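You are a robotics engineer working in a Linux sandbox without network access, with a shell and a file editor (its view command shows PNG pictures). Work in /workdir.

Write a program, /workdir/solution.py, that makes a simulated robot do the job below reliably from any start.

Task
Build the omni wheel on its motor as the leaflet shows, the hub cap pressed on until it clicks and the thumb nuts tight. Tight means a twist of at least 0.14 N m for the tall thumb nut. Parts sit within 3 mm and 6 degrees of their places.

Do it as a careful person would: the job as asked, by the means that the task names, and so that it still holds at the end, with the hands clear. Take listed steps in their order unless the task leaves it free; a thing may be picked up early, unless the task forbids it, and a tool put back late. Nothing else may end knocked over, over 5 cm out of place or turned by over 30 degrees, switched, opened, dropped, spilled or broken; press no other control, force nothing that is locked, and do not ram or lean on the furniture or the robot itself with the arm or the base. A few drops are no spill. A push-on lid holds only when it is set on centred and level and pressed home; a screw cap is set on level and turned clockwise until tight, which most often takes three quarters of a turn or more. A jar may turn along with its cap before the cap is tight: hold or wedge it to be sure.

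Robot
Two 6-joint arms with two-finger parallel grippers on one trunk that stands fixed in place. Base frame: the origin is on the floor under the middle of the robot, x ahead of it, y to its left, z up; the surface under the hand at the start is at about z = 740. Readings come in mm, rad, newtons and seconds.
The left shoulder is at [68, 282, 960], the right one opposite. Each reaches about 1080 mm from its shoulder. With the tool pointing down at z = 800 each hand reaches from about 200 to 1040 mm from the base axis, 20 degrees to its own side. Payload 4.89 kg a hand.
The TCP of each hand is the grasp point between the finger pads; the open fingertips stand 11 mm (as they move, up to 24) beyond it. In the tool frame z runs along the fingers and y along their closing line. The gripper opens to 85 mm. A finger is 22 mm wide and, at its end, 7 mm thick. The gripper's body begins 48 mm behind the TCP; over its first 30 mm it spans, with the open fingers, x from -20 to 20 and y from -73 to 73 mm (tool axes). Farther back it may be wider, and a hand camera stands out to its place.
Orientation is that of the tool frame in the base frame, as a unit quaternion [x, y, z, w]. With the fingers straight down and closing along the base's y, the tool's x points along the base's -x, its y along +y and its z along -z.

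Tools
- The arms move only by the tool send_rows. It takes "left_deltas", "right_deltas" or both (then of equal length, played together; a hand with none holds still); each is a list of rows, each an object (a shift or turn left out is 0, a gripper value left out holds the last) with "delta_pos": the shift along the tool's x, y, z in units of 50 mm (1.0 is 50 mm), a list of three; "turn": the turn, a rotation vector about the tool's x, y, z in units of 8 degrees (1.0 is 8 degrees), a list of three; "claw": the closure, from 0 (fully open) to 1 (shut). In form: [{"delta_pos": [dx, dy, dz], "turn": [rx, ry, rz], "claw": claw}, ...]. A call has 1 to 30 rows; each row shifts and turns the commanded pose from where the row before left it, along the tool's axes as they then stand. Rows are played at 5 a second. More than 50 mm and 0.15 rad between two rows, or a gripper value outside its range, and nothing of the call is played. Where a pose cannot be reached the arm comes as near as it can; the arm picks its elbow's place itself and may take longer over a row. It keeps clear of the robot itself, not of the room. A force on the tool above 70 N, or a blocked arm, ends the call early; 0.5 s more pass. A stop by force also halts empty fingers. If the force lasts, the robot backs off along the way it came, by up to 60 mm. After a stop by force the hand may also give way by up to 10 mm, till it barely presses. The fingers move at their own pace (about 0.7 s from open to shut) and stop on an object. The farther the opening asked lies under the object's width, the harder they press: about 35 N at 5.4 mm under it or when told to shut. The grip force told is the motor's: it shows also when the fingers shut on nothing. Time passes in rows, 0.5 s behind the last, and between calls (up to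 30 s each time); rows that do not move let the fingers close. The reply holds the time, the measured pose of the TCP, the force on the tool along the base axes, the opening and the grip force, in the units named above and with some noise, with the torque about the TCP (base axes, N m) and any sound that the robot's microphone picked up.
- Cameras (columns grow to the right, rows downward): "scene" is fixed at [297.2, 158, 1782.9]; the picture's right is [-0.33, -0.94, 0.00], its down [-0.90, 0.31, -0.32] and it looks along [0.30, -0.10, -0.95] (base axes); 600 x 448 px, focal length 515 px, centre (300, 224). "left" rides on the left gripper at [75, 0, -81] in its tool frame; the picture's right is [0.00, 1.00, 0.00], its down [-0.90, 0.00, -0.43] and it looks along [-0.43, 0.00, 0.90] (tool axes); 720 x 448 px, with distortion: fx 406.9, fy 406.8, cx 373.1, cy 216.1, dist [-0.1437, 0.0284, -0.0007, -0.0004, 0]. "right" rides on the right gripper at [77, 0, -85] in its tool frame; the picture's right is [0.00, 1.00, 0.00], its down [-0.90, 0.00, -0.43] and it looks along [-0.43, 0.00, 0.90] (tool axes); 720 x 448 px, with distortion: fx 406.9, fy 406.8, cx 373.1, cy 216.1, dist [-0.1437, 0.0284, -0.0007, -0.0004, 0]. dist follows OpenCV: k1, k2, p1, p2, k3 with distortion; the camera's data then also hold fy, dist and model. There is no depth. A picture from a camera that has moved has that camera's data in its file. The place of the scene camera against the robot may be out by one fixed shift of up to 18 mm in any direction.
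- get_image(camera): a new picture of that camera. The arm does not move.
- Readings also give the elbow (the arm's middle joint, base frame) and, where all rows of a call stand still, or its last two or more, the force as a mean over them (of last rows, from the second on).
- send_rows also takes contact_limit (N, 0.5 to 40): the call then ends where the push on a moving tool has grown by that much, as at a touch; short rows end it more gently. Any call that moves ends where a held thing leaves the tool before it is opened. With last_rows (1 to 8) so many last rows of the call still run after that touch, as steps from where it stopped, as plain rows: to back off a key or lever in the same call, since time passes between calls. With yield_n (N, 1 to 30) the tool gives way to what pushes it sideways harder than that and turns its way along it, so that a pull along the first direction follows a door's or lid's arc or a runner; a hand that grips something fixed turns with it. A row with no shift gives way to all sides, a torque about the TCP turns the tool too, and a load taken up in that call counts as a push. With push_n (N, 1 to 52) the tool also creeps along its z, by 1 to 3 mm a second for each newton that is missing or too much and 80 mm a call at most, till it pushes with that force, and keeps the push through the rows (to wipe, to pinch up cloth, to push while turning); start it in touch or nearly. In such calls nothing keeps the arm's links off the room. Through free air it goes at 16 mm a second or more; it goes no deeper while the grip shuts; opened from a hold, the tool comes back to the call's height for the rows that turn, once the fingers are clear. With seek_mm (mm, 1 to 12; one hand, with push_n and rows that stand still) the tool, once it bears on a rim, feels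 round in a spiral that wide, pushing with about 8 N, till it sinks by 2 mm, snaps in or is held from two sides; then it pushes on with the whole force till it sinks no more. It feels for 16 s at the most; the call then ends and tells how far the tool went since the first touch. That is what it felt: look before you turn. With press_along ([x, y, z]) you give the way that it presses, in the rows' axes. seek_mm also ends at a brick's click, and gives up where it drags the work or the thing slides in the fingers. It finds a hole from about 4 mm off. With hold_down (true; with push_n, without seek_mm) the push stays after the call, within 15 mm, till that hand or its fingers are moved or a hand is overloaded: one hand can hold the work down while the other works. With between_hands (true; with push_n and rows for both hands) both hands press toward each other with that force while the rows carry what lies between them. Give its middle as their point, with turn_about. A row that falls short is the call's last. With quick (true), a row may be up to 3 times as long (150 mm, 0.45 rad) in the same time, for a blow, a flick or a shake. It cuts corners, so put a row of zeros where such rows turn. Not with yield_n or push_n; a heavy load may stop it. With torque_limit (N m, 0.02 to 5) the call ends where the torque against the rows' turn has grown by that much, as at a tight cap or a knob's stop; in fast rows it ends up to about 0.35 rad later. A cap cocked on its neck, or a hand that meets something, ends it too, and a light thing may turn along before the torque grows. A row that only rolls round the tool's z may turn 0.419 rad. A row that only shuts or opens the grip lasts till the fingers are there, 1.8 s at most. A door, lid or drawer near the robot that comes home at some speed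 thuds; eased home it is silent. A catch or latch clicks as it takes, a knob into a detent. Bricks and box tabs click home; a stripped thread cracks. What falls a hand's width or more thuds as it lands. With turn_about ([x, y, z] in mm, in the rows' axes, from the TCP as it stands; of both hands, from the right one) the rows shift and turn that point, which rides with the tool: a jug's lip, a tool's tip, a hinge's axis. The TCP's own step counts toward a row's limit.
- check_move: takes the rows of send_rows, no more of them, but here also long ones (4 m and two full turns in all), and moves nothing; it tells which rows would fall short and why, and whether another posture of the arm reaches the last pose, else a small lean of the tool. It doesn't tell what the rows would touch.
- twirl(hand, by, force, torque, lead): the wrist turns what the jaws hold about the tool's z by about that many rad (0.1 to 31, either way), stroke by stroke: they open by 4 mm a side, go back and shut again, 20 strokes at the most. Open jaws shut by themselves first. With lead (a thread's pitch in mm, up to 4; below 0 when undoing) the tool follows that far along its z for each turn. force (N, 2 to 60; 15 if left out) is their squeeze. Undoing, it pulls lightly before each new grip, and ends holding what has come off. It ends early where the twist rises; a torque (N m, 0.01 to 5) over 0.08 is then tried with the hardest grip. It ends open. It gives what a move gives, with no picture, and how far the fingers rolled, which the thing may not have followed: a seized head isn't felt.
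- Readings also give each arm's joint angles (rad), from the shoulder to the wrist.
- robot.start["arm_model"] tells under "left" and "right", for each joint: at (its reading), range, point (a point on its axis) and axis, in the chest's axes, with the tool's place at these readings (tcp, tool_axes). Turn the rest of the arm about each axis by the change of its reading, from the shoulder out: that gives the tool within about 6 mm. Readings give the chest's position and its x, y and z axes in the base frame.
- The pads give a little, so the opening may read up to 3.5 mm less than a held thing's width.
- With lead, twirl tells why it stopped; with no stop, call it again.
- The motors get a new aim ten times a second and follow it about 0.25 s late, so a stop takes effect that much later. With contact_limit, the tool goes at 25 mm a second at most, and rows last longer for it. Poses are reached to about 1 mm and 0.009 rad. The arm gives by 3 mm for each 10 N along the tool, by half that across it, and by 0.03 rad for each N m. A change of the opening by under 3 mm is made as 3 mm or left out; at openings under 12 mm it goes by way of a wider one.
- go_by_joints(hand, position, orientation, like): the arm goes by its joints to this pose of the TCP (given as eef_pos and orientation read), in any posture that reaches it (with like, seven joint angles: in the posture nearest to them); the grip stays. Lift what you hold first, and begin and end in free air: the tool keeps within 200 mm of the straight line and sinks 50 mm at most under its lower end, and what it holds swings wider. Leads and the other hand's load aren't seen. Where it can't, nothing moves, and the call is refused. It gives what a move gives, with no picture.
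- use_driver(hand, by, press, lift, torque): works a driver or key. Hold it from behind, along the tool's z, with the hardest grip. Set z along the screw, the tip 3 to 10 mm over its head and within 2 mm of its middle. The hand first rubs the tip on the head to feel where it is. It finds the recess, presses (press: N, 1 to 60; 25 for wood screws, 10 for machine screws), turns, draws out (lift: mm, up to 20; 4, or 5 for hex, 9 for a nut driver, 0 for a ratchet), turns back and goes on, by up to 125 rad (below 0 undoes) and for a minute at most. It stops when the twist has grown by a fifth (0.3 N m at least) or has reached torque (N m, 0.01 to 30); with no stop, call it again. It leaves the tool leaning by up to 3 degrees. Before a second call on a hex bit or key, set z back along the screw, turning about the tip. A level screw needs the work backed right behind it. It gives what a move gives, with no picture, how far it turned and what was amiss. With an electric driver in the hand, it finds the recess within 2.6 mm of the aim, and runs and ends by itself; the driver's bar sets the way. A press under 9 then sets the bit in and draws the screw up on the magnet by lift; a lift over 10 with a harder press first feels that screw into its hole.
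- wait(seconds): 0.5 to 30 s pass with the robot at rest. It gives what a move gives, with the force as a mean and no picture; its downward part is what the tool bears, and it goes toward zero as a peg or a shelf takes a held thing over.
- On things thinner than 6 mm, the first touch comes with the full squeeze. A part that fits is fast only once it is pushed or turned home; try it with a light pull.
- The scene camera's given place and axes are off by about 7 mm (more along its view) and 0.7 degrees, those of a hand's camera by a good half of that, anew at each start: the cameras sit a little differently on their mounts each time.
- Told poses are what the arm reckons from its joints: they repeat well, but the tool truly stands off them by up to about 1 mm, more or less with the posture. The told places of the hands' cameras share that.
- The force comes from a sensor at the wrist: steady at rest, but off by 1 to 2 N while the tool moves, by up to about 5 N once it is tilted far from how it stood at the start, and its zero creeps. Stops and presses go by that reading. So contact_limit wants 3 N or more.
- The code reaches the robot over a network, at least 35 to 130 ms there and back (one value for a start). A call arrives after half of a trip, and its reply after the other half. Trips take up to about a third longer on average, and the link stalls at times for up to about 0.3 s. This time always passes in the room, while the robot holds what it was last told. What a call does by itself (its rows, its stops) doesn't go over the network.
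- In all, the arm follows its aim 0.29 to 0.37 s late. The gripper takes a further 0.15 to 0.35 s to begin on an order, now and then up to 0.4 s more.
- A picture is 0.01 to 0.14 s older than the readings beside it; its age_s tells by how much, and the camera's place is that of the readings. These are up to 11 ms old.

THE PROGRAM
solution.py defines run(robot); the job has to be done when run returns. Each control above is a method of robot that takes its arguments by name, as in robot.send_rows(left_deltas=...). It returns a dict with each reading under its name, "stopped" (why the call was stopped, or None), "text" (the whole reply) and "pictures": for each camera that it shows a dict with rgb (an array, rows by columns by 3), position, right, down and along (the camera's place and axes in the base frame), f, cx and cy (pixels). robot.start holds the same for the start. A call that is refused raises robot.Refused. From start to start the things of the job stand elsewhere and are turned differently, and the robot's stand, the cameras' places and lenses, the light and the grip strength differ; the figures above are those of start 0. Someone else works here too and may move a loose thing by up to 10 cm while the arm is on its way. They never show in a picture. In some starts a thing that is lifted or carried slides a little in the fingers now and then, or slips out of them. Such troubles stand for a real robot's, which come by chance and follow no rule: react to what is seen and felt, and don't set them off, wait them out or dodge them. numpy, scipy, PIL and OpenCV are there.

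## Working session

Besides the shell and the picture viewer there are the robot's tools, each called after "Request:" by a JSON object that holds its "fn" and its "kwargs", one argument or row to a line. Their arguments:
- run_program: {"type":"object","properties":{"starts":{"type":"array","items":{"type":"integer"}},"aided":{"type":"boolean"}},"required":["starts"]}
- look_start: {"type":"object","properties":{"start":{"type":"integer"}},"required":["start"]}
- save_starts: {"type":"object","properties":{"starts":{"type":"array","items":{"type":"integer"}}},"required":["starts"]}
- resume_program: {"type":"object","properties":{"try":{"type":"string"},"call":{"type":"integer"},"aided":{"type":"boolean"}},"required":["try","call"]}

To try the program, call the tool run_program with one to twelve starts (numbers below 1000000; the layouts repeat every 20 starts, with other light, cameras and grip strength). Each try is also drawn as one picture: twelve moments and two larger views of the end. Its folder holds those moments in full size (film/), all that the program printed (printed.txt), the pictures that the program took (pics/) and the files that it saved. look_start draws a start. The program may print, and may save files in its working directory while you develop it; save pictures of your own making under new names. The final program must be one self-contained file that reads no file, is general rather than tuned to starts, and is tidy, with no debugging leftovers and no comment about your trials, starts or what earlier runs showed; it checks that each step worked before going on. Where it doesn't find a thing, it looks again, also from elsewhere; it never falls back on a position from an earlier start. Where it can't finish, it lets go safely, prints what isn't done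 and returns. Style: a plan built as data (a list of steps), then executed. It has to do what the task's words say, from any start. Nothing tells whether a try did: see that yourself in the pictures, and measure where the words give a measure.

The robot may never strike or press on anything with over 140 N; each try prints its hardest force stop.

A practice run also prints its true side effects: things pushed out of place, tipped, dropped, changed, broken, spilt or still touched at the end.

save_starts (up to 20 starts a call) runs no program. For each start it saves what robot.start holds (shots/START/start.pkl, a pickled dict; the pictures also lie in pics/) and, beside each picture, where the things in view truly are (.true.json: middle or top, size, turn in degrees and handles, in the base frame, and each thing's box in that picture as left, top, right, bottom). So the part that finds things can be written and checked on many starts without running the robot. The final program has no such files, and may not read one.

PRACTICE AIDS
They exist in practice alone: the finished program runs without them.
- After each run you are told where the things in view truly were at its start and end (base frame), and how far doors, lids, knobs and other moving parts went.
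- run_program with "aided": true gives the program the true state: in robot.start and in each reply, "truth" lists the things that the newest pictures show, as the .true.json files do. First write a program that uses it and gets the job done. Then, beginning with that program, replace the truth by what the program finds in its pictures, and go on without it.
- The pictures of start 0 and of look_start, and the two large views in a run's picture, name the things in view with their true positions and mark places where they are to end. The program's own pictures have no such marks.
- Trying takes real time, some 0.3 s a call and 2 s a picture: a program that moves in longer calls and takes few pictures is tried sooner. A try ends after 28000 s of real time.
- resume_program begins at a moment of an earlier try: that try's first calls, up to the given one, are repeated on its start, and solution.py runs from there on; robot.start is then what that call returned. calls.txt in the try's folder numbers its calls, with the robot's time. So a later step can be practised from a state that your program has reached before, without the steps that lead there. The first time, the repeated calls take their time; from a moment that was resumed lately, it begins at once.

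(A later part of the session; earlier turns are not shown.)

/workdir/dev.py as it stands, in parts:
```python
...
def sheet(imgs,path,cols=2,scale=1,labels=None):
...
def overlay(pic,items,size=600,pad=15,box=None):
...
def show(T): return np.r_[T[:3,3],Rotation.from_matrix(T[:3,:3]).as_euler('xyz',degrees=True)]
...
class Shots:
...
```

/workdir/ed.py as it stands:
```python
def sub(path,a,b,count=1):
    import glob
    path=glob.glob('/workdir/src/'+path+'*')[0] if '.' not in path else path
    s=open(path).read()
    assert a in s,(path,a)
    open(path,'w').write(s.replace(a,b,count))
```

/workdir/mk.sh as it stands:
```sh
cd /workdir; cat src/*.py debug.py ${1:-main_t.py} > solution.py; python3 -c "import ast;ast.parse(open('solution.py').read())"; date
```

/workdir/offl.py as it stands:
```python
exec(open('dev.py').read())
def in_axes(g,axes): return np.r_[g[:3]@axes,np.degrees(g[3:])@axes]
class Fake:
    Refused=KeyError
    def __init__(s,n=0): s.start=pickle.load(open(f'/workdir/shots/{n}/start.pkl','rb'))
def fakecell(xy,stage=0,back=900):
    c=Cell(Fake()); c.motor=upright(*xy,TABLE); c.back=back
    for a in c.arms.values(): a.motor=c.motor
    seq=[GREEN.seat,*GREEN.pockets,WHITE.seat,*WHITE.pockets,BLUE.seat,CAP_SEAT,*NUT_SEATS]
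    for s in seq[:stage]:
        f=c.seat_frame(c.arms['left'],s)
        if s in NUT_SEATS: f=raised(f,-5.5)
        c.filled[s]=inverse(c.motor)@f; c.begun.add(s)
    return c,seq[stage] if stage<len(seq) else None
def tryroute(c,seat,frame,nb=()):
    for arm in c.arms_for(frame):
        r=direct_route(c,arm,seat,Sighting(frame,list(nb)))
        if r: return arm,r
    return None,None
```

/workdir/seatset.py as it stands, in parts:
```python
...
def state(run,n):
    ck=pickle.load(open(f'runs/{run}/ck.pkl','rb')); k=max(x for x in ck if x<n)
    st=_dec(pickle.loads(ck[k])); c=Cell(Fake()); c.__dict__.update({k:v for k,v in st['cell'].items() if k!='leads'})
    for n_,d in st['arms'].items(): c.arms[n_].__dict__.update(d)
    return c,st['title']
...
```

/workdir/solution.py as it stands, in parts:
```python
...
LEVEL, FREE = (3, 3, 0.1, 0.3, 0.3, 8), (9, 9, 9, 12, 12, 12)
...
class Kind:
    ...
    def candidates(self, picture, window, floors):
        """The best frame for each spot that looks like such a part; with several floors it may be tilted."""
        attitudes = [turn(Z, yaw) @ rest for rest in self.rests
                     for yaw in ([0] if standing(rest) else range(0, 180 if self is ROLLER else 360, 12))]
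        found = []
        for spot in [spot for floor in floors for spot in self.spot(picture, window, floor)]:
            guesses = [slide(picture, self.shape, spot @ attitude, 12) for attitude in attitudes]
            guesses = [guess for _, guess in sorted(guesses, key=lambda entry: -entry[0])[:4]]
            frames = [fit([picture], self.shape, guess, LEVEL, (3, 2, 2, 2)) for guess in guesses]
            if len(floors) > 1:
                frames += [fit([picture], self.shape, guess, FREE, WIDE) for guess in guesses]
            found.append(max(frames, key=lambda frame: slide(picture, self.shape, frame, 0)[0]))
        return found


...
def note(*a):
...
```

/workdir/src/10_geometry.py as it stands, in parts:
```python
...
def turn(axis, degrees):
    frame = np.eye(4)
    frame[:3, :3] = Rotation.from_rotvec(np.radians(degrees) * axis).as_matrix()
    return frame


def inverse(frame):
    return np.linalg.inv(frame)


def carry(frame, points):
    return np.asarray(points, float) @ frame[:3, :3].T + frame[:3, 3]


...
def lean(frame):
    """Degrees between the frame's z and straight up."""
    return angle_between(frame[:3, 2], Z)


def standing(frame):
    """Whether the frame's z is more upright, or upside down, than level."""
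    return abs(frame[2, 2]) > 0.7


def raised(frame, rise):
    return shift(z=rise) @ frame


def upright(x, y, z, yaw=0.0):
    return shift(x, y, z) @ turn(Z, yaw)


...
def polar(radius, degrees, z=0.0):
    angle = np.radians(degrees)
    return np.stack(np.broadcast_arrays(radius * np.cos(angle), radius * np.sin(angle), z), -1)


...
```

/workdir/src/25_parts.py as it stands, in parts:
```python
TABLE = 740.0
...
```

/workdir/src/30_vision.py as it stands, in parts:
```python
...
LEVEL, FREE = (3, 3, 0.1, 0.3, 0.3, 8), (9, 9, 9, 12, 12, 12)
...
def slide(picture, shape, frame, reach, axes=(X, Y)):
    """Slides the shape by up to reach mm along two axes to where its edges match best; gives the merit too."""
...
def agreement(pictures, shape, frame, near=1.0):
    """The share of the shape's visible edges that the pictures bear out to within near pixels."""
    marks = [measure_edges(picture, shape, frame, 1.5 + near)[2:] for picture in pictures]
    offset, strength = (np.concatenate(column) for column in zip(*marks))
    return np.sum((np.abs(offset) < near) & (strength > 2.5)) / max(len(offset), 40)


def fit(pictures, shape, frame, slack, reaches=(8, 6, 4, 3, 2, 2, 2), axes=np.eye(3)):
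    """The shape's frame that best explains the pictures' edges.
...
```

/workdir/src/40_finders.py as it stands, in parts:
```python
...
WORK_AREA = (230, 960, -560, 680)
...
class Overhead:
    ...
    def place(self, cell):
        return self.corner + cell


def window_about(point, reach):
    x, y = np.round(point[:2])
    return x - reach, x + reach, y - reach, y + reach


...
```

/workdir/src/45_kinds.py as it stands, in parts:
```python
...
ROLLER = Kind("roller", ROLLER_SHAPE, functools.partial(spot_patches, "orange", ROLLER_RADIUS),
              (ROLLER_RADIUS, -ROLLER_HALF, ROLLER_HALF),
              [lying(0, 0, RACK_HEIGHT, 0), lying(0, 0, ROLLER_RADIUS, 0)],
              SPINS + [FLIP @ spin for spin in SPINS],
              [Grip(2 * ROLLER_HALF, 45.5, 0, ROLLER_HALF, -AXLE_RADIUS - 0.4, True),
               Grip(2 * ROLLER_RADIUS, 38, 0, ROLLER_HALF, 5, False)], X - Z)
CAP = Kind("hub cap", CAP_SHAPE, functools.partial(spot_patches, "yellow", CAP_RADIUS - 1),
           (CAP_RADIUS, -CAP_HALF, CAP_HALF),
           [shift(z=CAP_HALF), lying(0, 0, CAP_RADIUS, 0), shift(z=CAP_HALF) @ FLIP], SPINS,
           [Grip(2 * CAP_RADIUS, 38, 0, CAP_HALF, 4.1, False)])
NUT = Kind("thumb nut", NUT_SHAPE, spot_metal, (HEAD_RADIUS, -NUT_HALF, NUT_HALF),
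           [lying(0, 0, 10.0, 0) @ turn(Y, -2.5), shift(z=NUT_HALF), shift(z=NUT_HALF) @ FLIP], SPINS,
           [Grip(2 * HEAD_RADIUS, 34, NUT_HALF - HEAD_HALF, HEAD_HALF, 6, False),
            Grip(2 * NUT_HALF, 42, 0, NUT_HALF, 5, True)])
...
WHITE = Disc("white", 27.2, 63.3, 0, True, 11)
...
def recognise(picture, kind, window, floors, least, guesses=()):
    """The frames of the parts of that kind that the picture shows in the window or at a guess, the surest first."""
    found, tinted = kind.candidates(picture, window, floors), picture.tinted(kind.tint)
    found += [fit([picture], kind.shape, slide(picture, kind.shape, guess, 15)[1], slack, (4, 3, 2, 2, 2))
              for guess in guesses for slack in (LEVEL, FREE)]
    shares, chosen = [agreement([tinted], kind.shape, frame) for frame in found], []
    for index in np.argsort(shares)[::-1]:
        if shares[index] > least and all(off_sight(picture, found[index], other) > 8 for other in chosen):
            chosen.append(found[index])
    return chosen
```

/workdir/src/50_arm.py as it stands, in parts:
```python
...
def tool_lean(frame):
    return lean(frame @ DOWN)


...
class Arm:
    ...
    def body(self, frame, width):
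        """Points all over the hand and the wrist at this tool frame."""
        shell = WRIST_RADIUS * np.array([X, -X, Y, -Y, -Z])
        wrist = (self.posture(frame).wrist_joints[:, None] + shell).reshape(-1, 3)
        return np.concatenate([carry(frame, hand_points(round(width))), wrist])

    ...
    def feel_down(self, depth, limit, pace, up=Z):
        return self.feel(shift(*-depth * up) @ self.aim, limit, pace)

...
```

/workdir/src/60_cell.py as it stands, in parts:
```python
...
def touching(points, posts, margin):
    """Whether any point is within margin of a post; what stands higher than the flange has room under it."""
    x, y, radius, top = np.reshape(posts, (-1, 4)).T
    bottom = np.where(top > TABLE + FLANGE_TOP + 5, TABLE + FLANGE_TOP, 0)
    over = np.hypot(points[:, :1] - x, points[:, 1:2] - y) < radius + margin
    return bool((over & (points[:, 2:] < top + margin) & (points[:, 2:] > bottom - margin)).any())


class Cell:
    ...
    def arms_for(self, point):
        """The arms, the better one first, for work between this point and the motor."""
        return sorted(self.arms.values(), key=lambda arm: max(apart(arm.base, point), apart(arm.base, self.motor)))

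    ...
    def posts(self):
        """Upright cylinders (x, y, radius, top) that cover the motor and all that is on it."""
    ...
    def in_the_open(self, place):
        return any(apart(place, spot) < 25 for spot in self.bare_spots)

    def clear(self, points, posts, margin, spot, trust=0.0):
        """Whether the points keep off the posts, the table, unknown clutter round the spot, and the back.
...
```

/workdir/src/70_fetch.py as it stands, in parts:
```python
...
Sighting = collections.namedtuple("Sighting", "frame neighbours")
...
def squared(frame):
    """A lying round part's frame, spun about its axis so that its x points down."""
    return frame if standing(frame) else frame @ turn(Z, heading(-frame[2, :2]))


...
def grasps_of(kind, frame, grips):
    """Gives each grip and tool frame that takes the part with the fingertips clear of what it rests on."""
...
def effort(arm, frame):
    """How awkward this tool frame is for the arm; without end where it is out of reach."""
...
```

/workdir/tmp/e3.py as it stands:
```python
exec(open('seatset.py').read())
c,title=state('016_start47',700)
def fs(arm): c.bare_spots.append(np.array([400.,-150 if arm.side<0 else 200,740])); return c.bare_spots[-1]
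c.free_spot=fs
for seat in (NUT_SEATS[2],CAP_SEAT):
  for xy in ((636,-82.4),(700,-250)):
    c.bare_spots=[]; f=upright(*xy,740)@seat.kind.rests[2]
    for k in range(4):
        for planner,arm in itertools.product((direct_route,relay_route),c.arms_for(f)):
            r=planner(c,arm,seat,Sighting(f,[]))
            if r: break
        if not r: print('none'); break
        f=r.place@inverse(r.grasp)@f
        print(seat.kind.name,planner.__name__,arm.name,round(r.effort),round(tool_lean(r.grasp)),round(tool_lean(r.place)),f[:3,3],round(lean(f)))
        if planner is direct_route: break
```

```bash
cd /workdir && PYTHONPATH=. python3 -c "
from ed import sub
sub('70','45, -45, 52)','45, -45, -52)')" && python3 tmp/e3.py | grep -v "relay to"; cat > tmp/e7.py <<'E'
exec(open('seatset.py').read())
# rollers and nuts lying under the overhang, all round
for stage,kind,r0 in ((12,ROLLER,76),(16,NUT,73),(12,ROLLER,90)):
  for xy in ((605,140),(705,40),(555,-10)):
    c,seat=fakecell(xy,stage); 
    def fs(arm): c.bare_spots.append(np.array([400.,-150 if arm.side<0 else 250,740])); return c.bare_spots[-1]
    c.free_spot=fs; out=[]
    for a in (0,90,180,270):
        f=carry(c.motor,polar(r0*1.0,a)); f=upright(*f,a+90)@[r for r in kind.rests if not standing(r)][-1]
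        import io,contextlib
        with contextlib.redirect_stdout(io.StringIO()):
          for planner,arm in itertools.product((direct_route,relay_route),c.arms_for(f)):
            r=planner(c,arm,seat,Sighting(f,[]))
            if r: break
        out.append(r and (planner.__name__[0],arm.name[0],round(r.effort),round(tool_lean(r.grasp))))
    print(kind.name,r0,xy,out)
E
python3 tmp/e7.py
```

```text
thumb nut relay_route right 4 15 15 [ 400.  -150.   756.1] 180
thumb nut relay_route left 46 52 41 [400. 200. 750.] 87
none
thumb nut relay_route right 0 0 0 [ 400.  -150.   756.1] 180
thumb nut relay_route left 46 52 41 [400. 200. 750.] 87
none
hub cap relay_route right 4 15 15 [ 400.  -150.   746.6] 180
none
hub cap relay_route right 0 0 0 [ 400.  -150.   746.6] 180
none
roller 76 (605, 140) [('d', 'l', 15, 30), ('d', 'l', 11, 30), ('d', 'l', 9, 30), ('d', 'l', 11, 30)]
roller 76 (705, 40) [None, ('d', 'l', 11, 30), ('d', 'l', 9, 30), ('d', 'l', 12, 30)]
roller 76 (555, -10) [('d', 'r', 14, 30), ('d', 'l', 10, 30), ('d', 'r', 8, 30), ('d', 'r', 9, 30)]
thumb nut 73 (605, 140) [None, None, None, None]
thumb nut 73 (705, 40) [None, None, None, None]
thumb nut 73 (555, -10) [None, None, None, None]
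roller 90 (605, 140) [('d', 'l', 9, 15), ('d', 'l', 6, 15), ('d', 'l', 4, 15), ('d', 'l', 7, 15)]
roller 90 (705, 40) [('d', 'l', 9, 15), ('d', 'l', 6, 15), ('d', 'l', 4, 15), ('d', 'r', 4, 15)]
roller 90 (555, -10) [('d', 'r', 8, 15), ('d', 'l', 6, 15), ('d', 'r', 3, 15), ('d', 'r', 4, 15)]
```

```bash
cd /workdir && sed -i 's/f=r.place@inverse(r.grasp)@f/f=squared(r.place@inverse(r.grasp)@f)/' tmp/e3.py && python3 tmp/e3.py | tail -12; cat > tmp/e6.py <<'E'
exec(open('seatset.py').read())
c,seat=fakecell((605,140),16); arm=c.arms['left']
f=upright(605-73,140,740,90)@NUT.rests[0]
for grip,g in grasps_of(NUT,f,NUT.grips[1:]):
    if g[0,2]<=0.3: continue
    b=arm.body(g,grip.opening)
    print(round(tool_lean(g)),'camdown' if g[2,0]<0 else 'camup',round(effort(arm,g),1),'ground',c.clear(b,[],2.5,f[:3,3]),'posts',[ (round(p[2]),round(p[3]-740)) for p in c.posts() if touching(b,[p],2.5)])
E
python3 tmp/e6.py
```

```text
thumb nut relay_route left 46 52 41 [400. 200. 750.] 87
thumb nut direct_route left 29 43 45 [588.35   9.37 863.61] 0
relay to [ 400. -150.  740.] [0, None, None, None, None, None, None, None, None, None, None, None, None, None]
hub cap relay_route right 4 15 15 [ 400.  -150.   746.6] 180
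relay to [400. 200. 740.] [0, None, None, None, None, None, None, None, None, None, None, None, None, None]
relay to [ 400. -150.  740.] [0, None, None, None, None, None, None, None, None, None, None, None, None, None]
none
relay to [ 400. -150.  740.] [0, None, None, None, None, None, None, None, None, None, None, None, None, None]
hub cap relay_route right 0 0 0 [ 400.  -150.   746.6] 180
relay to [400. 200. 740.] [0, None, None, None, None, None, None, None, None, None, None, None, None, None]
relay to [ 400. -150.  740.] [0, None, None, None, None, None, None, None, None, None, None, None, None, None]
none
25 camup inf ground False posts [(66, 9), (18, 16), (73, 102), (73, 63), (73, 90), (13, 100), (13, 100), (13, 100)]
30 camup inf ground False posts [(66, 9), (13, 100), (13, 100), (13, 100)]
35 camup inf ground False posts []
45 camup inf ground False posts []
52 camup inf ground False posts []
25 camdown 4.9 ground False posts [(66, 9), (18, 16), (73, 102), (73, 63), (73, 90), (13, 100), (13, 100), (13, 100)]
30 camdown 6.8 ground False posts [(66, 9), (13, 100), (13, 100), (13, 100)]
35 camdown 9.0 ground False posts []
45 camdown 14.5 ground False posts []
```

```bash
cd /workdir && PYTHONPATH=. python3 -c "
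from ed import sub
sub('70','''            stand, room, yaws = stand @ turn(Y, -90), kind.size[0], (90, 270) if grip.ends else (0, 180)
''','''            stand, room = stand @ turn(Y, -90), kind.size[0] - 2 * grip.ends
            yaws = (90, 270) if grip.ends else (0, 180)
''')" && python3 tmp/e7.py | grep nut; cat > tmp/e3.py <<'E'
exec(open('seatset.py').read())
for mxy in ((605,140),(705,40),(555,-10)):
 for stage in (15,):
  c,seat=fakecell(mxy,stage)
  def fs(arm): c.bare_spots.append(np.array([mxy[0]-200.,mxy[1]+(-130 if arm.side<0 else 130),740])); return c.bare_spots[-1]
  c.free_spot=fs
  for rest in seat.kind.rests[1:]:
    c.bare_spots=[]; f=upright(700,-250,740,70)@rest
    for k in range(4):
        for planner,arm in itertools.product((direct_route,relay_route),c.arms_for(f)):
            r=planner(c,arm,seat,Sighting(f,[]))
            if r: break
        if not r: print('none'); break
        f=squared(r.place@inverse(r.grasp)@f)
        print(seat.kind.name,planner.__name__,arm.name,round(r.effort),round(tool_lean(r.grasp)),round(tool_lean(r.place)),f[:3,3],round(lean(f)))
        if planner is direct_route: break
E
python3 tmp/e3.py | grep -v "relay to"
```

```text
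thumb nut 73 (605, 140) [('r', 'l', 28, 30), ('r', 'l', 28, 30), ('r', 'r', 26, 30), ('r', 'l', 27, 30)]
thumb nut 73 (705, 40) [None, ('r', 'l', 28, 30), ('r', 'l', 31, 30), ('r', 'l', 27, 30)]
thumb nut 73 (555, -10) [('r', 'r', 25, 30), ('r', 'l', 28, 30), ('r', 'r', 26, 30), ('r', 'r', 25, 30)]
hub cap relay_route right 3 0 0 [405.   10.  751.9] 90
none
hub cap relay_route right 0 0 0 [405.   10.  746.6] 180
none
hub cap relay_route right 2 0 0 [505.  -90.  751.9] 90
none
hub cap relay_route right 0 0 0 [505.  -90.  746.6] 180
none
hub cap relay_route right 2 0 0 [ 355.  -140.   751.9] 90
none
hub cap relay_route right 0 0 0 [ 355.  -140.   746.6] 180
none
```

```bash
cd /workdir && PYTHONPATH=. python3 -c "
from ed import sub
sub('70','''            goals = [rests[index] @ twin for twin in kind.twins]
''','''            goals = [raised(rests[index], 9 * (kind is CAP)) @ twin for twin in kind.twins]  # the cap is too flat
''')
sub('70','''    arm.feel_down(30, 4, pace=2)''','''    arm.feel_down(38, 4, pace=2)''')
" && sed -i 's/f=squared(r.place@inverse(r.grasp)@f)/f=raised(squared(r.place@inverse(r.grasp)@f),-9)/' tmp/e3.py && python3 tmp/e3.py | grep -v "relay to"
```

```text
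hub cap relay_route right 3 0 0 [405.   10.  751.9] 90
hub cap relay_route left 39 35 55 [405.  270.  746.6] 0
hub cap direct_route left 0 0 0 [605.  140.  849.9] 0
hub cap relay_route right 0 0 0 [405.   10.  746.6] 180
none
hub cap relay_route right 2 0 0 [505.  -90.  751.9] 90
hub cap relay_route left 37 52 38 [505.  170.  746.6] 0
hub cap direct_route left 0 0 0 [705.   40.  849.9] 0
hub cap relay_route right 0 0 0 [505.  -90.  746.6] 180
none
hub cap relay_route right 2 0 0 [ 355.  -140.   751.9] 90
hub cap relay_route right 38 52 38 [ 355.  -140.   746.6] 0
hub cap direct_route right 0 0 0 [555.  -10.  849.9] 0
hub cap relay_route right 0 0 0 [ 355.  -140.   746.6] 180
none
```

```bash
cd /workdir && PYTHONPATH=. python3 -c "
from ed import sub
sub('70','''        if onward[index] or not cell.in_the_open(sighting.frame):''','''        if onward[index] or not cell.in_the_open(sighting.frame) or lean(rests[index]) < lean(sighting.frame) - 45:''')
sub('70','''with a direct route from there, or else as it can.''','''with a direct route from there, or else better off.''')
" && sed -i 's/range(4)/range(5)/' tmp/e3.py && python3 tmp/e3.py | grep -v "relay to"; cat > tmp/e8.py <<'E'
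exec(open('seatset.py').read())
# leaning white disc of 48, nut on the rack's corner of 41, roller under the rim of 52
S=Shots('016_start48'); c,title=state('016_start48',352)
def fs(arm): c.bare_spots.append(np.array([400.,-200 if arm.side<0 else 250,740])); return c.bare_spots[-1]
c.free_spot=fs
f=recognise(S[76],WHITE,WORK_AREA,(TABLE,),0.5)[0]; print(show(f),lean(f))
g=recognise(S[77],WHITE,window_about(f[:3,3],140),(TABLE,),0.55,[f]); print([(show(x),agreement([S[77]],WHITE.shape,x)) for x in g])
for planner,arm in itertools.product((direct_route,relay_route),c.arms_for(f)):
    r=planner(c,arm,WHITE.seat,Sighting(g[0],[])); print(planner.__name__,arm.name,r and (r.effort,tool_lean(r.grasp),tool_lean(r.place)))
S=Shots('016_start41')
f=recognise(S[134],NUT,window_about(np.array([618,16.]),140),(TABLE,),0.5)[0]
for p in (130,133,135):
    g=recognise(S[p],NUT,window_about(f[:3,3],140),(TABLE,),0.55,[f]); print([(show(x),agreement([S[p]],NUT.shape,x)) for x in g])
E
python3 tmp/e8.py
```

```text
hub cap relay_route right 3 0 0 [405.   10.  751.9] 90
hub cap relay_route left 39 35 55 [405.  270.  746.6] 0
hub cap direct_route left 0 0 0 [605.  140.  849.9] 0
hub cap relay_route right 0 0 0 [405.   10.  746.6] 180
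hub cap relay_route left 34 35 55 [405.  270.  751.9] 90
hub cap relay_route left 38 52 38 [405.  270.  746.6] 0
hub cap direct_route left 0 0 0 [605.  140.  849.9] 0
hub cap relay_route right 2 0 0 [505.  -90.  751.9] 90
hub cap relay_route left 37 52 38 [505.  170.  746.6] 0
hub cap direct_route left 0 0 0 [705.   40.  849.9] 0
hub cap relay_route right 0 0 0 [505.  -90.  746.6] 180
hub cap relay_route left 33 45 45 [505.  170.  751.9] 90
hub cap relay_route left 37 52 38 [505.  170.  746.6] 0
hub cap direct_route left 0 0 0 [705.   40.  849.9] 0
hub cap relay_route right 2 0 0 [ 355.  -140.   751.9] 90
hub cap relay_route right 38 52 38 [ 355.  -140.   746.6] 0
hub cap direct_route right 0 0 0 [555.  -10.  849.9] 0
hub cap relay_route right 0 0 0 [ 355.  -140.   746.6] 180
hub cap relay_route right 35 45 47 [ 355.  -140.   751.9] 90
hub cap relay_route right 38 52 38 [ 355.  -140.   746.6] 0
hub cap direct_route right 0 0 0 [555.  -10.  849.9] 0
[ 678.26   -0.03  775.68  -27.38  -11.24 -119.53] 29.426558410725672
[(array([ 678.36,    0.33,  775.57,  -27.39,  -11.23, -119.53]), np.float64(0.9973684210526316))]
direct_route right (np.float64(9.589917497119774), np.float64(27.569912601634183), np.float64(5.999347528082839))
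direct_route left (np.float64(8.866417620942176), np.float64(24.688837861640668), np.float64(9.999332060476569))
relay to [ 400. -200.  740.] [1, 1, 1, 1, 1, 1, 1, 1, 1, 1, 1, 1]
relay_route right (np.float64(5.775419012460388), np.float64(11.73345374442447), np.float64(18.000000000000007))
relay to [400. 250. 740.] [1, 1, 1, 1, 1, 1, 1, 1, 1, 1, 1, 1]
relay_route left (np.float64(8.6062203548867), np.float64(11.73345374442447), np.float64(18.000000000000007))
[(array([618.85,  17.8 , 749.99,   0.03,  87.43, 111.93]), np.float64(0.5537190082644629))]
[(array([618.88,  17.42, 749.12,  -1.39,  83.61, 112.26]), np.float64(0.5573770491803278))]
[(array([620.7 ,  16.23, 745.41,  -1.17,  85.6 , 111.91]), np.float64(0.5578512396694215))]
```

```bash
cd /workdir && cat > tmp/e8.py <<'E'
exec(open('seatset.py').read())
S=Shots('016_start41'); ims=[]
f=recognise(S[134],NUT,window_about(np.array([618,16.]),140),(TABLE,),0.5)[0]; print(show(f))
ims.append(overlay(S[134],[(NUT.shape,f)],400))
for p in (130,133):
    g=recognise(S[p],NUT,window_about(f[:3,3],140),(TABLE,),0.4,[f])
    ims.append(overlay(S[p],[(NUT.shape,g[0])],400))
    best=None
    for tilt in range(-30,31,5):
      for dz in (0,5):
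        h=slide(S[p],NUT.shape,raised(f,dz)@turn(Y,tilt),15)[1]; h=fit([S[p]],NUT.shape,h,FREE,(4,3,2,2,2)); a=agreement([S[p]],NUT.shape,h)
        if best is None or a>best[0]: best=(a,tilt,dz,h)
    print(best[:3],show(best[3]),lean(best[3])); ims.append(overlay(S[p],[(NUT.shape,best[3])],400))
sheet(ims,'tmp/a.png',5)
E
python3 tmp/e8.py
```

```text
[617.96  16.13 750.     0.03  87.45 111.62]
(np.float64(0.6942148760330579), 10, 0) [ 619.59   15.23  750.43 -177.46   83.5   -68.28] 96.48901776205541
(np.float64(0.768595041322314), 10, 0) [ 619.35   15.28  750.71 -178.22   82.86  -68.45] 97.13477400658938
```

View /workdir/tmp/a.png

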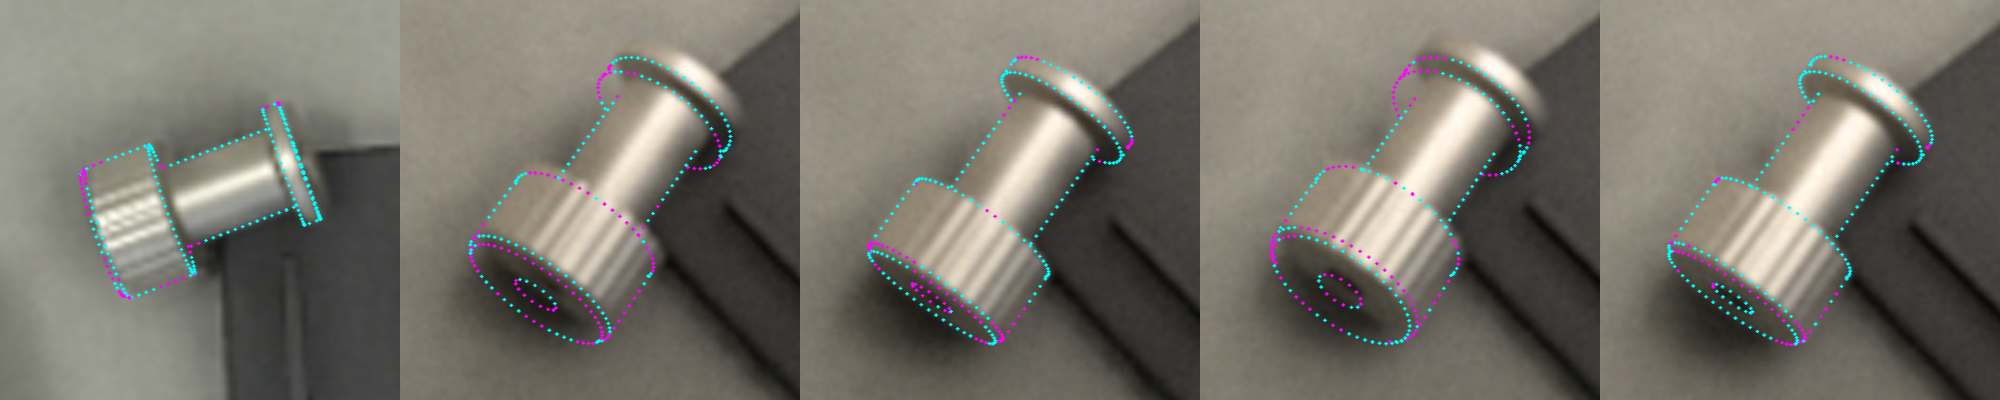

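```bash
cd /workdir && PYTHONPATH=. python3 -c "
from ed import sub
sub('45','''    found += [fit([picture], kind.shape, slide(picture, kind.shape, guess, 15)[1], slack, (4, 3, 2, 2, 2))
              for guess in guesses for slack in (LEVEL, FREE)]
''','''    for guess, tilt in itertools.product(guesses, (0, -10, 10, -20, 20)):
        start = slide(picture, kind.shape, guess @ turn(Y, tilt), 15)[1]
        found.append(fit([picture], kind.shape, start, FREE, (4, 3, 2, 2, 2)))
')" 2>/dev/null; cat > tmp/ch5.py <<'E'
from ed import sub
sub('45','''    found += [fit([picture], kind.shape, slide(picture, kind.shape, guess, 15)[1], slack, (4, 3, 2, 2, 2))
              for guess in guesses for slack in (LEVEL, FREE)]
''','''    for guess, tilt in itertools.product(guesses, (0, -10, 10, -20, 20)):
        start = slide(picture, kind.shape, guess @ turn(Y, tilt), 15)[1]
        found.append(fit([picture], kind.shape, start, FREE, (4, 3, 2, 2, 2)))
''')
sub('45','''            found.append(max(frames, key''','''            found.append(max(frames, key''')
E
PYTHONPATH=. python3 tmp/ch5.py; grep -n "tilt in" src/45*; cat > final.sh <<'E'
cd /workdir; cat src/*.py | grep -v '^ *note(' > solution.py; python3 -c "import ast;ast.parse(open('solution.py').read())"; wc -l solution.py; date
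E
sh mk.sh; python3 - <<'E'
import re
for i,l in enumerate(open('/workdir/solution.py')):
    if len(l)>121 and 'note(' not in l and i<1700: print(i+1,len(l),l[:80])
E
```

```text
117:    for guess, tilt in itertools.product(guesses, (0, -10, 10, -20, 20)):
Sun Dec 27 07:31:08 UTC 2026
1677 133         if isinstance(v,np.ndarray) and v.shape==(4,4): v=np.r_[v[:3,3],Rotation
1692 130                 snd=[l for l in rep['text'].split('\n') if not re.match(r'(time|
```

Request:
{"fn": "run_program", "kwargs": {
  "starts": [71,76,61,63,66,67,68,72]
}}

```text
start 71: the program ran to its end; ended at 1521 s after 548 calls; force stops 0; side effects: none; picture: runs/017_start71/film.png
truly, at the start (base frame, mm): wheel disc middle [761.0, 230.0, 753.0], turned 109.0 degrees; wheel disc middle [779.0, -12.0, 758.0], turned -80.0 degrees; wheel disc middle [789.0, -202.0, 750.0], turned -92.0 degrees; wheel roller middle [538.0, 279.0, 758.0], turned 68.0 degrees; wheel roller middle [517.0, 226.0, 758.0], turned 68.0 degrees; wheel roller middle [496.0, 173.0, 758.0], turned 68.0 degrees; wheel roller middle [616.0, 247.0, 758.0], turned 68.0 degrees; wheel roller middle [595.0, 195.0, 758.0], turned 68.0 degrees; wheel roller middle [574.0, 142.0, 758.0], turned 68.0 degrees; wheel roller middle [559.0, -192.0, 758.0], turned 94.0 degrees; wheel roller middle [563.0, -249.0, 758.0], turned 94.0 degrees; wheel roller middle [568.0, -306.0, 758.0], turned 94.0 degrees; wheel roller middle [643.0, -186.0, 758.0], turned 94.0 degrees; wheel roller middle [647.0, -242.0, 758.0], turned 94.0 degrees; wheel roller middle [652.0, -299.0, 758.0], turned 94.0 degrees; hub cap middle [592.0, -399.0, 747.0], turned -88.0 degrees
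truly, at the end (base frame, mm): wheel disc middle [605.0, -11.0, 799.0], turned 30.0 degrees; wheel disc middle [605.0, -10.0, 821.0], turned -90.0 degrees; wheel disc middle [605.0, -10.0, 841.0], turned -90.0 degrees; wheel roller middle [636.0, -64.0, 827.0], turned -60.0 degrees; wheel roller middle [543.0, -10.0, 827.0], turned 0.0 degrees; wheel roller middle [635.0, 43.0, 827.0], turned 60.0 degrees; wheel roller middle [573.0, -64.0, 827.0], turned -120.0 degrees; wheel roller middle [574.0, 43.0, 827.0], turned -60.0 degrees; wheel roller middle [666.0, -10.0, 827.0], turned 0.0 degrees; wheel roller middle [604.0, -73.0, 800.0], turned 90.0 degrees; wheel roller middle [552.0, 20.0, 800.0], turned 150.0 degrees; wheel roller middle [658.0, 20.0, 800.0], turned -150.0 degrees; wheel roller middle [658.0, -42.0, 800.0], turned -30.0 degrees; wheel roller middle [552.0, -41.0, 800.0], turned 30.0 degrees; wheel roller middle [606.0, 52.0, 800.0], turned -90.0 degrees; hub cap middle [605.0, -10.0, 859.0], turned -53.0 degrees
lay the white disc: the white disc slipped
[c548 p92 t1521] ALL DONE
real time 3166 cpu 59

start 76: the program ran to its end; ended at 1539 s after 520 calls; force stops 0; side effects: none; picture: runs/017_start76/film.png
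truly, at the start (base frame, mm): wheel disc middle [768.0, 330.0, 753.0], turned -91.0 degrees; wheel disc middle [787.0, 31.0, 758.0], turned 83.0 degrees; wheel disc middle [788.0, -177.0, 750.0], turned -81.0 degrees; wheel roller middle [558.0, 326.0, 758.0], turned 67.0 degrees; wheel roller middle [535.0, 274.0, 758.0], turned 67.0 degrees; wheel roller middle [513.0, 222.0, 758.0], turned 67.0 degrees; wheel roller middle [635.0, 293.0, 758.0], turned 67.0 degrees; wheel roller middle [612.0, 241.0, 758.0], turned 67.0 degrees; wheel roller middle [590.0, 188.0, 758.0], turned 67.0 degrees; wheel roller middle [563.0, -86.0, 758.0], turned 89.0 degrees; wheel roller middle [562.0, -143.0, 758.0], turned 89.0 degrees; wheel roller middle [561.0, -200.0, 758.0], turned 89.0 degrees; wheel roller middle [647.0, -88.0, 758.0], turned 89.0 degrees; wheel roller middle [646.0, -145.0, 758.0], turned 89.0 degrees; wheel roller middle [645.0, -202.0, 758.0], turned 89.0 degrees; hub cap middle [601.0, -304.0, 747.0], turned 76.0 degrees
truly, at the end (base frame, mm): wheel disc middle [605.0, 40.0, 799.0], turned -90.0 degrees; wheel disc middle [605.0, 40.0, 821.0], turned 30.0 degrees; wheel disc middle [605.0, 40.0, 841.0], turned -90.0 degrees; wheel roller middle [636.0, -13.0, 827.0], turned -60.0 degrees; wheel roller middle [543.0, 40.0, 827.0], turned 0.0 degrees; wheel roller middle [636.0, 94.0, 827.0], turned 60.0 degrees; wheel roller middle [574.0, -13.0, 827.0], turned 60.0 degrees; wheel roller middle [575.0, 94.0, 827.0], turned -60.0 degrees; wheel roller middle [551.0, 72.0, 800.0], turned -30.0 degrees; wheel roller middle [667.0, 40.0, 827.0], turned 0.0 degrees; wheel roller middle [606.0, 102.0, 800.0], turned 90.0 degrees; wheel roller middle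 [551.0, 9.0, 800.0], turned 30.0 degrees; hub cap middle [605.0, 40.0, 859.0], turned 107.0 degrees; tall thumb nut middle [588.0, 70.0, 859.0], turned 149.0 degrees; tall thumb nut middle [640.0, 40.0, 859.0], turned 165.0 degrees; tall thumb nut middle [588.0, 10.0, 859.0], turned -172.0 degrees
[c520 p85 t1539] ALL DONE
real time 3381 cpu 47

start 61: the program ran to its end; ended at 1638 s after 556 calls; force stops 0; side effects: none; picture: runs/017_start61/film.png
truly, at the start (base frame, mm): wheel disc middle [727.0, 335.0, 753.0], turned -90.0 degrees; wheel disc middle [718.0, 128.0, 758.0], turned 84.0 degrees; wheel disc middle [724.0, -49.0, 750.0], turned -90.0 degrees; wheel roller middle [481.0, 405.0, 758.0], turned 109.0 degrees; wheel roller middle [499.0, 351.0, 758.0], turned 109.0 degrees; wheel roller middle [517.0, 297.0, 758.0], turned 109.0 degrees; wheel roller middle [560.0, 432.0, 758.0], turned 109.0 degrees; wheel roller middle [578.0, 378.0, 758.0], turned 109.0 degrees; wheel roller middle [597.0, 324.0, 758.0], turned 109.0 degrees; wheel roller middle [512.0, -17.0, 758.0], turned 95.0 degrees; wheel roller middle [517.0, -74.0, 758.0], turned 95.0 degrees; wheel roller middle [522.0, -131.0, 758.0], turned 95.0 degrees; wheel roller middle [596.0, -10.0, 758.0], turned 95.0 degrees; wheel roller middle [601.0, -67.0, 758.0], turned 95.0 degrees; wheel roller middle [606.0, -123.0, 758.0], turned 95.0 degrees; hub cap middle [525.0, -285.0, 747.0], turned 21.0 degrees
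truly, at the end (base frame, mm): wheel disc middle [555.0, 140.0, 799.0], turned -90.0 degrees; wheel disc middle [555.0, 140.0, 821.0], turned 30.0 degrees; wheel disc middle [555.0, 140.0, 841.0], turned -90.0 degrees; wheel roller middle [523.0, 86.0, 827.0], turned -120.0 degrees; wheel roller middle [523.0, 194.0, 827.0], turned 120.0 degrees; wheel roller middle [616.0, 140.0, 827.0], turned 180.0 degrees; wheel roller middle [585.0, 86.0, 827.0], turned 120.0 degrees; wheel roller middle [492.0, 140.0, 827.0], turned 180.0 degrees; wheel roller middle [585.0, 193.0, 827.0], turned -120.0 degrees; wheel roller middle [501.0, 171.0, 800.0], turned 150.0 degrees; wheel roller middle [501.0, 108.0, 800.0], turned -150.0 degrees; wheel roller middle [554.0, 201.0, 800.0], turned 90.0 degrees; hub cap middle [555.0, 140.0, 859.0], turned 65.0 degrees; tall thumb nut middle [590.0, 140.0, 859.0], turned 168.0 degrees; tall thumb nut middle [537.0, 170.0, 859.0], turned 157.0 degrees; tall thumb nut middle [537.0, 110.0, 859.0], turned 108.0 degrees
set thumb nut 2 on: the left arm fell short
set thumb nut 3 on: the fingers did not get hold of the thumb nut
[c556 p94 t1638] ALL DONE
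real time 3753 cpu 79

start 63: the program ran to its end; ended at 1457 s after 493 calls; force stops 0; side effects: none; picture: runs/017_start63/film.png
truly, at the start (base frame, mm): wheel disc middle [722.0, 370.0, 753.0], turned -98.0 degrees; wheel disc middle [725.0, 180.0, 758.0], turned -79.0 degrees; wheel disc middle [784.0, -217.0, 750.0], turned -2.0 degrees; wheel roller middle [411.0, 388.0, 758.0], turned 122.0 degrees; wheel roller middle [442.0, 340.0, 758.0], turned 122.0 degrees; wheel roller middle [472.0, 292.0, 758.0], turned 122.0 degrees; wheel roller middle [482.0, 433.0, 758.0], turned 122.0 degrees; wheel roller middle [513.0, 385.0, 758.0], turned 122.0 degrees; wheel roller middle [543.0, 337.0, 758.0], turned 122.0 degrees; wheel roller middle [557.0, 22.0, 758.0], turned 77.0 degrees; wheel roller middle [544.0, -34.0, 758.0], turned 77.0 degrees; wheel roller middle [531.0, -89.0, 758.0], turned 77.0 degrees; wheel roller middle [639.0, 3.0, 758.0], turned 77.0 degrees; wheel roller middle [626.0, -53.0, 758.0], turned 77.0 degrees; wheel roller middle [613.0, -108.0, 758.0], turned 77.0 degrees; hub cap middle [371.0, -16.0, 747.0], turned -168.0 degrees
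truly, at the end (base frame, mm): wheel disc middle [555.0, 140.0, 799.0], turned -89.0 degrees; wheel disc middle [555.0, 140.0, 821.0], turned -90.0 degrees; wheel disc middle [555.0, 140.0, 841.0], turned 30.0 degrees; wheel roller middle [524.0, 86.0, 827.0], turned -120.0 degrees; wheel roller middle [524.0, 193.0, 827.0], turned 120.0 degrees; wheel roller middle [616.0, 140.0, 827.0], turned -180.0 degrees; wheel roller middle [586.0, 87.0, 827.0], turned 120.0 degrees; wheel roller middle [492.0, 140.0, 827.0], turned -180.0 degrees; wheel roller middle [585.0, 193.0, 827.0], turned -120.0 degrees; wheel roller middle [502.0, 171.0, 800.0], turned 151.0 degrees; wheel roller middle [501.0, 108.0, 800.0], turned -149.0 degrees; wheel roller middle [554.0, 202.0, 800.0], turned 91.0 degrees; hub cap middle [555.0, 140.0, 859.0], turned -138.0 degrees; tall thumb nut middle [538.0, 110.0, 859.0], turned -111.0 degrees; tall thumb nut middle [590.0, 140.0, 859.0], turned 156.0 degrees; tall thumb nut middle [538.0, 170.0, 859.0], turned 150.0 degrees
[c493 p83 t1457] ALL DONE
real time 3387 cpu 50

start 66: the program ran to its end; ended at 1496 s after 523 calls; force stops 0; side effects: none; picture: runs/017_start66/film.png
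truly, at the start (base frame, mm): wheel disc middle [784.0, 341.0, 753.0], turned -89.0 degrees; wheel disc middle [837.0, 112.0, 758.0], turned -90.0 degrees; wheel disc middle [840.0, -61.0, 750.0], turned -82.0 degrees; wheel roller middle [528.0, 345.0, 758.0], turned 62.0 degrees; wheel roller middle [501.0, 295.0, 758.0], turned 62.0 degrees; wheel roller middle [474.0, 245.0, 758.0], turned 62.0 degrees; wheel roller middle [602.0, 306.0, 758.0], turned 62.0 degrees; wheel roller middle [575.0, 256.0, 758.0], turned 62.0 degrees; wheel roller middle [548.0, 205.0, 758.0], turned 62.0 degrees; wheel roller middle [623.0, -69.0, 758.0], turned 91.0 degrees; wheel roller middle [624.0, -126.0, 758.0], turned 91.0 degrees; wheel roller middle [625.0, -183.0, 758.0], turned 91.0 degrees; wheel roller middle [707.0, -67.0, 758.0], turned 91.0 degrees; wheel roller middle [708.0, -124.0, 758.0], turned 91.0 degrees; wheel roller middle [709.0, -181.0, 758.0], turned 91.0 degrees; hub cap middle [497.0, -198.0, 747.0], turned 162.0 degrees
truly, at the end (base frame, mm): wheel disc middle [655.0, 90.0, 799.0], turned -90.0 degrees; wheel disc middle [655.0, 90.0, 821.0], turned -90.0 degrees; wheel disc middle [655.0, 90.0, 841.0], turned -90.0 degrees; wheel roller middle [686.0, 36.0, 827.0], turned -60.0 degrees; wheel roller middle [592.0, 90.0, 827.0], turned 0.0 degrees; wheel roller middle [686.0, 143.0, 827.0], turned 60.0 degrees; wheel roller middle [624.0, 37.0, 827.0], turned 60.0 degrees; wheel roller middle [624.0, 144.0, 827.0], turned -60.0 degrees; wheel roller middle [717.0, 90.0, 827.0], turned 0.0 degrees; wheel roller middle [601.0, 122.0, 800.0], turned -30.0 degrees; wheel roller middle [655.0, 152.0, 800.0], turned 90.0 degrees; wheel roller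 middle [601.0, 60.0, 800.0], turned 30.0 degrees; hub cap middle [655.0, 90.0, 859.0], turned 177.0 degrees; tall thumb nut middle [637.0, 120.0, 859.0], turned 70.0 degrees; tall thumb nut middle [690.0, 90.0, 859.0], turned 157.0 degrees; tall thumb nut middle [637.0, 60.0, 859.0], turned -118.0 degrees
[c523 p87 t1496] ALL DONE
real time 3298 cpu 55

start 67: the program ran to its end; ended at 1525 s after 537 calls; force stops 0; side effects: none; picture: runs/017_start67/film.png
truly, at the start (base frame, mm): wheel disc middle [740.0, 313.0, 753.0], turned 110.0 degrees; wheel disc middle [786.0, 58.0, 758.0], turned -90.0 degrees; wheel disc middle [751.0, -172.0, 750.0], turned -103.0 degrees; wheel roller middle [445.0, 309.0, 758.0], turned 84.0 degrees; wheel roller middle [439.0, 252.0, 758.0], turned 84.0 degrees; wheel roller middle [433.0, 196.0, 758.0], turned 84.0 degrees; wheel roller middle [529.0, 300.0, 758.0], turned 84.0 degrees; wheel roller middle [522.0, 243.0, 758.0], turned 84.0 degrees; wheel roller middle [516.0, 187.0, 758.0], turned 84.0 degrees; wheel roller middle [509.0, -68.0, 758.0], turned 93.0 degrees; wheel roller middle [512.0, -125.0, 758.0], turned 93.0 degrees; wheel roller middle [515.0, -182.0, 758.0], turned 93.0 degrees; wheel roller middle [593.0, -64.0, 758.0], turned 93.0 degrees; wheel roller middle [596.0, -121.0, 758.0], turned 93.0 degrees; wheel roller middle [599.0, -178.0, 758.0], turned 93.0 degrees; hub cap middle [561.0, -376.0, 747.0], turned -87.0 degrees
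truly, at the end (base frame, mm): wheel disc middle [605.0, 40.0, 799.0], turned 30.0 degrees; wheel disc middle [605.0, 40.0, 821.0], turned -90.0 degrees; wheel disc middle [605.0, 40.0, 841.0], turned -90.0 degrees; wheel roller middle [635.0, -13.0, 827.0], turned -60.0 degrees; wheel roller middle [543.0, 40.0, 827.0], turned 0.0 degrees; wheel roller middle [636.0, 93.0, 827.0], turned -120.0 degrees; wheel roller middle [574.0, -13.0, 827.0], turned 60.0 degrees; wheel roller middle [574.0, 94.0, 827.0], turned -60.0 degrees; wheel roller middle [667.0, 40.0, 827.0], turned 180.0 degrees; wheel roller middle [606.0, 102.0, 800.0], turned 90.0 degrees; wheel roller middle [552.0, 70.0, 800.0], turned -30.0 degrees; wheel roller middle [551.0, 9.0, 800.0], turned 30.0 degrees; hub cap middle [605.0, 40.0, 859.0], turned -56.0 degrees; tall thumb nut middle [640.0, 40.0, 859.0], turned 156.0 degrees; tall thumb nut middle [588.0, 70.0, 859.0], turned 146.0 degrees; tall thumb nut middle [588.0, 10.0, 859.0], turned -164.0 degrees
[c537 p91 t1525] ALL DONE
real time 3387 cpu 49

start 68: the program ran to its end; ended at 1655 s after 602 calls; force stops 0; side effects: none; picture: runs/017_start68/film.png
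truly, at the start (base frame, mm): wheel disc middle [661.0, 218.0, 753.0], turned -155.0 degrees; wheel disc middle [738.0, -19.0, 758.0], turned -97.0 degrees; wheel disc middle [737.0, -220.0, 750.0], turned -83.0 degrees; wheel roller middle [369.0, 207.0, 758.0], turned 120.0 degrees; wheel roller middle [398.0, 158.0, 758.0], turned 120.0 degrees; wheel roller middle [427.0, 108.0, 758.0], turned 120.0 degrees; wheel roller middle [442.0, 249.0, 758.0], turned 120.0 degrees; wheel roller middle [471.0, 200.0, 758.0], turned 120.0 degrees; wheel roller middle [499.0, 151.0, 758.0], turned 120.0 degrees; wheel roller middle [515.0, -192.0, 758.0], turned 83.0 degrees; wheel roller middle [508.0, -248.0, 758.0], turned 83.0 degrees; wheel roller middle [501.0, -305.0, 758.0], turned 83.0 degrees; wheel roller middle [598.0, -202.0, 758.0], turned 83.0 degrees; wheel roller middle [591.0, -258.0, 758.0], turned 83.0 degrees; wheel roller middle [585.0, -315.0, 758.0], turned 83.0 degrees; hub cap middle [312.0, -273.0, 747.0], turned 105.0 degrees
truly, at the end (base frame, mm): wheel disc middle [555.0, -10.0, 799.0], turned 150.0 degrees; wheel disc middle [555.0, -10.0, 821.0], turned -90.0 degrees; wheel disc middle [555.0, -10.0, 841.0], turned -90.0 degrees; wheel roller middle [524.0, -63.0, 827.0], turned 60.0 degrees; wheel roller middle [524.0, 44.0, 827.0], turned 120.0 degrees; wheel roller middle [617.0, -10.0, 827.0], turned 0.0 degrees; wheel roller middle [586.0, -63.0, 827.0], turned 120.0 degrees; wheel roller middle [492.0, -10.0, 827.0], turned 180.0 degrees; wheel roller middle [586.0, 43.0, 827.0], turned -120.0 degrees; wheel roller middle [502.0, 21.0, 800.0], turned -30.0 degrees; hub cap middle [555.0, -10.0, 859.0], turned -104.0 degrees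; tall thumb nut middle [590.0, -10.0, 859.0], turned 126.0 degrees; tall thumb nut middle [537.0, 21.0, 859.0], turned 106.0 degrees; tall thumb nut middle [537.0, -40.0, 859.0], turned -161.0 degrees; planet gear middle [508.0, 595.0, 750.0], turned -90.0 degrees; planet gear middle [508.0, 515.0, 750.0], turned -90.0 degrees
set thumb nut 1 on: the fingers did not get hold of the thumb nut
[c602 p109 t1655] ALL DONE
real time 3464 cpu 85

start 72: the program ran to its end; ended at 1265 s after 550 calls; force stops 0; side effects: none; picture: runs/017_start72/film.png
truly, at the start (base frame, mm): wheel disc middle [763.0, 364.0, 753.0], turned -76.0 degrees; wheel disc middle [776.0, 160.0, 758.0], turned -96.0 degrees; wheel disc middle [762.0, -37.0, 750.0], turned -99.0 degrees; wheel roller middle [485.0, 399.0, 758.0], turned 100.0 degrees; wheel roller middle [495.0, 343.0, 758.0], turned 100.0 degrees; wheel roller middle [505.0, 287.0, 758.0], turned 100.0 degrees; wheel roller middle [568.0, 414.0, 758.0], turned 100.0 degrees; wheel roller middle [578.0, 358.0, 758.0], turned 100.0 degrees; wheel roller middle [587.0, 301.0, 758.0], turned 100.0 degrees; wheel roller middle [490.0, 31.0, 758.0], turned 73.0 degrees; wheel roller middle [474.0, -24.0, 758.0], turned 73.0 degrees; wheel roller middle [457.0, -79.0, 758.0], turned 73.0 degrees; wheel roller middle [571.0, 6.0, 758.0], turned 73.0 degrees; wheel roller middle [554.0, -48.0, 758.0], turned 73.0 degrees; wheel roller middle [538.0, -103.0, 758.0], turned 73.0 degrees; hub cap middle [475.0, -195.0, 747.0], turned 173.0 degrees
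truly, at the end (base frame, mm): wheel disc middle [605.0, 140.0, 799.0], turned -90.0 degrees; wheel disc middle [605.0, 140.0, 821.0], turned -90.0 degrees; wheel disc middle [762.0, -37.0, 750.0], turned -99.0 degrees; wheel roller middle [574.0, 85.0, 827.0], turned 60.0 degrees; wheel roller middle [573.0, 193.0, 827.0], turned 120.0 degrees; wheel roller middle [667.0, 139.0, 827.0], turned 180.0 degrees; wheel roller middle [585.0, 227.0, 753.0], turned 146.0 degrees; wheel roller middle [543.0, 139.0, 827.0], turned -180.0 degrees; wheel roller middle [636.0, 194.0, 827.0], turned -120.0 degrees; wheel roller middle [551.0, 171.0, 800.0], turned 150.0 degrees; wheel roller middle [658.0, 170.0, 800.0], turned -150.0 degrees; wheel roller middle [551.0, 109.0, 800.0], turned -150.0 degrees; wheel roller middle [605.0, 201.0, 800.0], turned 90.0 degrees; hub cap middle [475.0, -195.0, 747.0], turned 173.0 degrees; tall thumb nut middle [808.0, -166.0, 750.0], turned 110.0 degrees; tall thumb nut middle [809.0, -257.0, 750.0], turned 48.0 degrees
lay the green disc: the green disc slipped
lay upper roller 6: the roller slipped
lay upper roller 6: the roller slipped
lay upper roller 6: no roller to be had
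lay upper roller 6: no roller to be had
lay upper roller 6: no roller to be had
[c550 p184 t1261] GAVE UP lay upper roller 6
real time 1861 cpu 295
```

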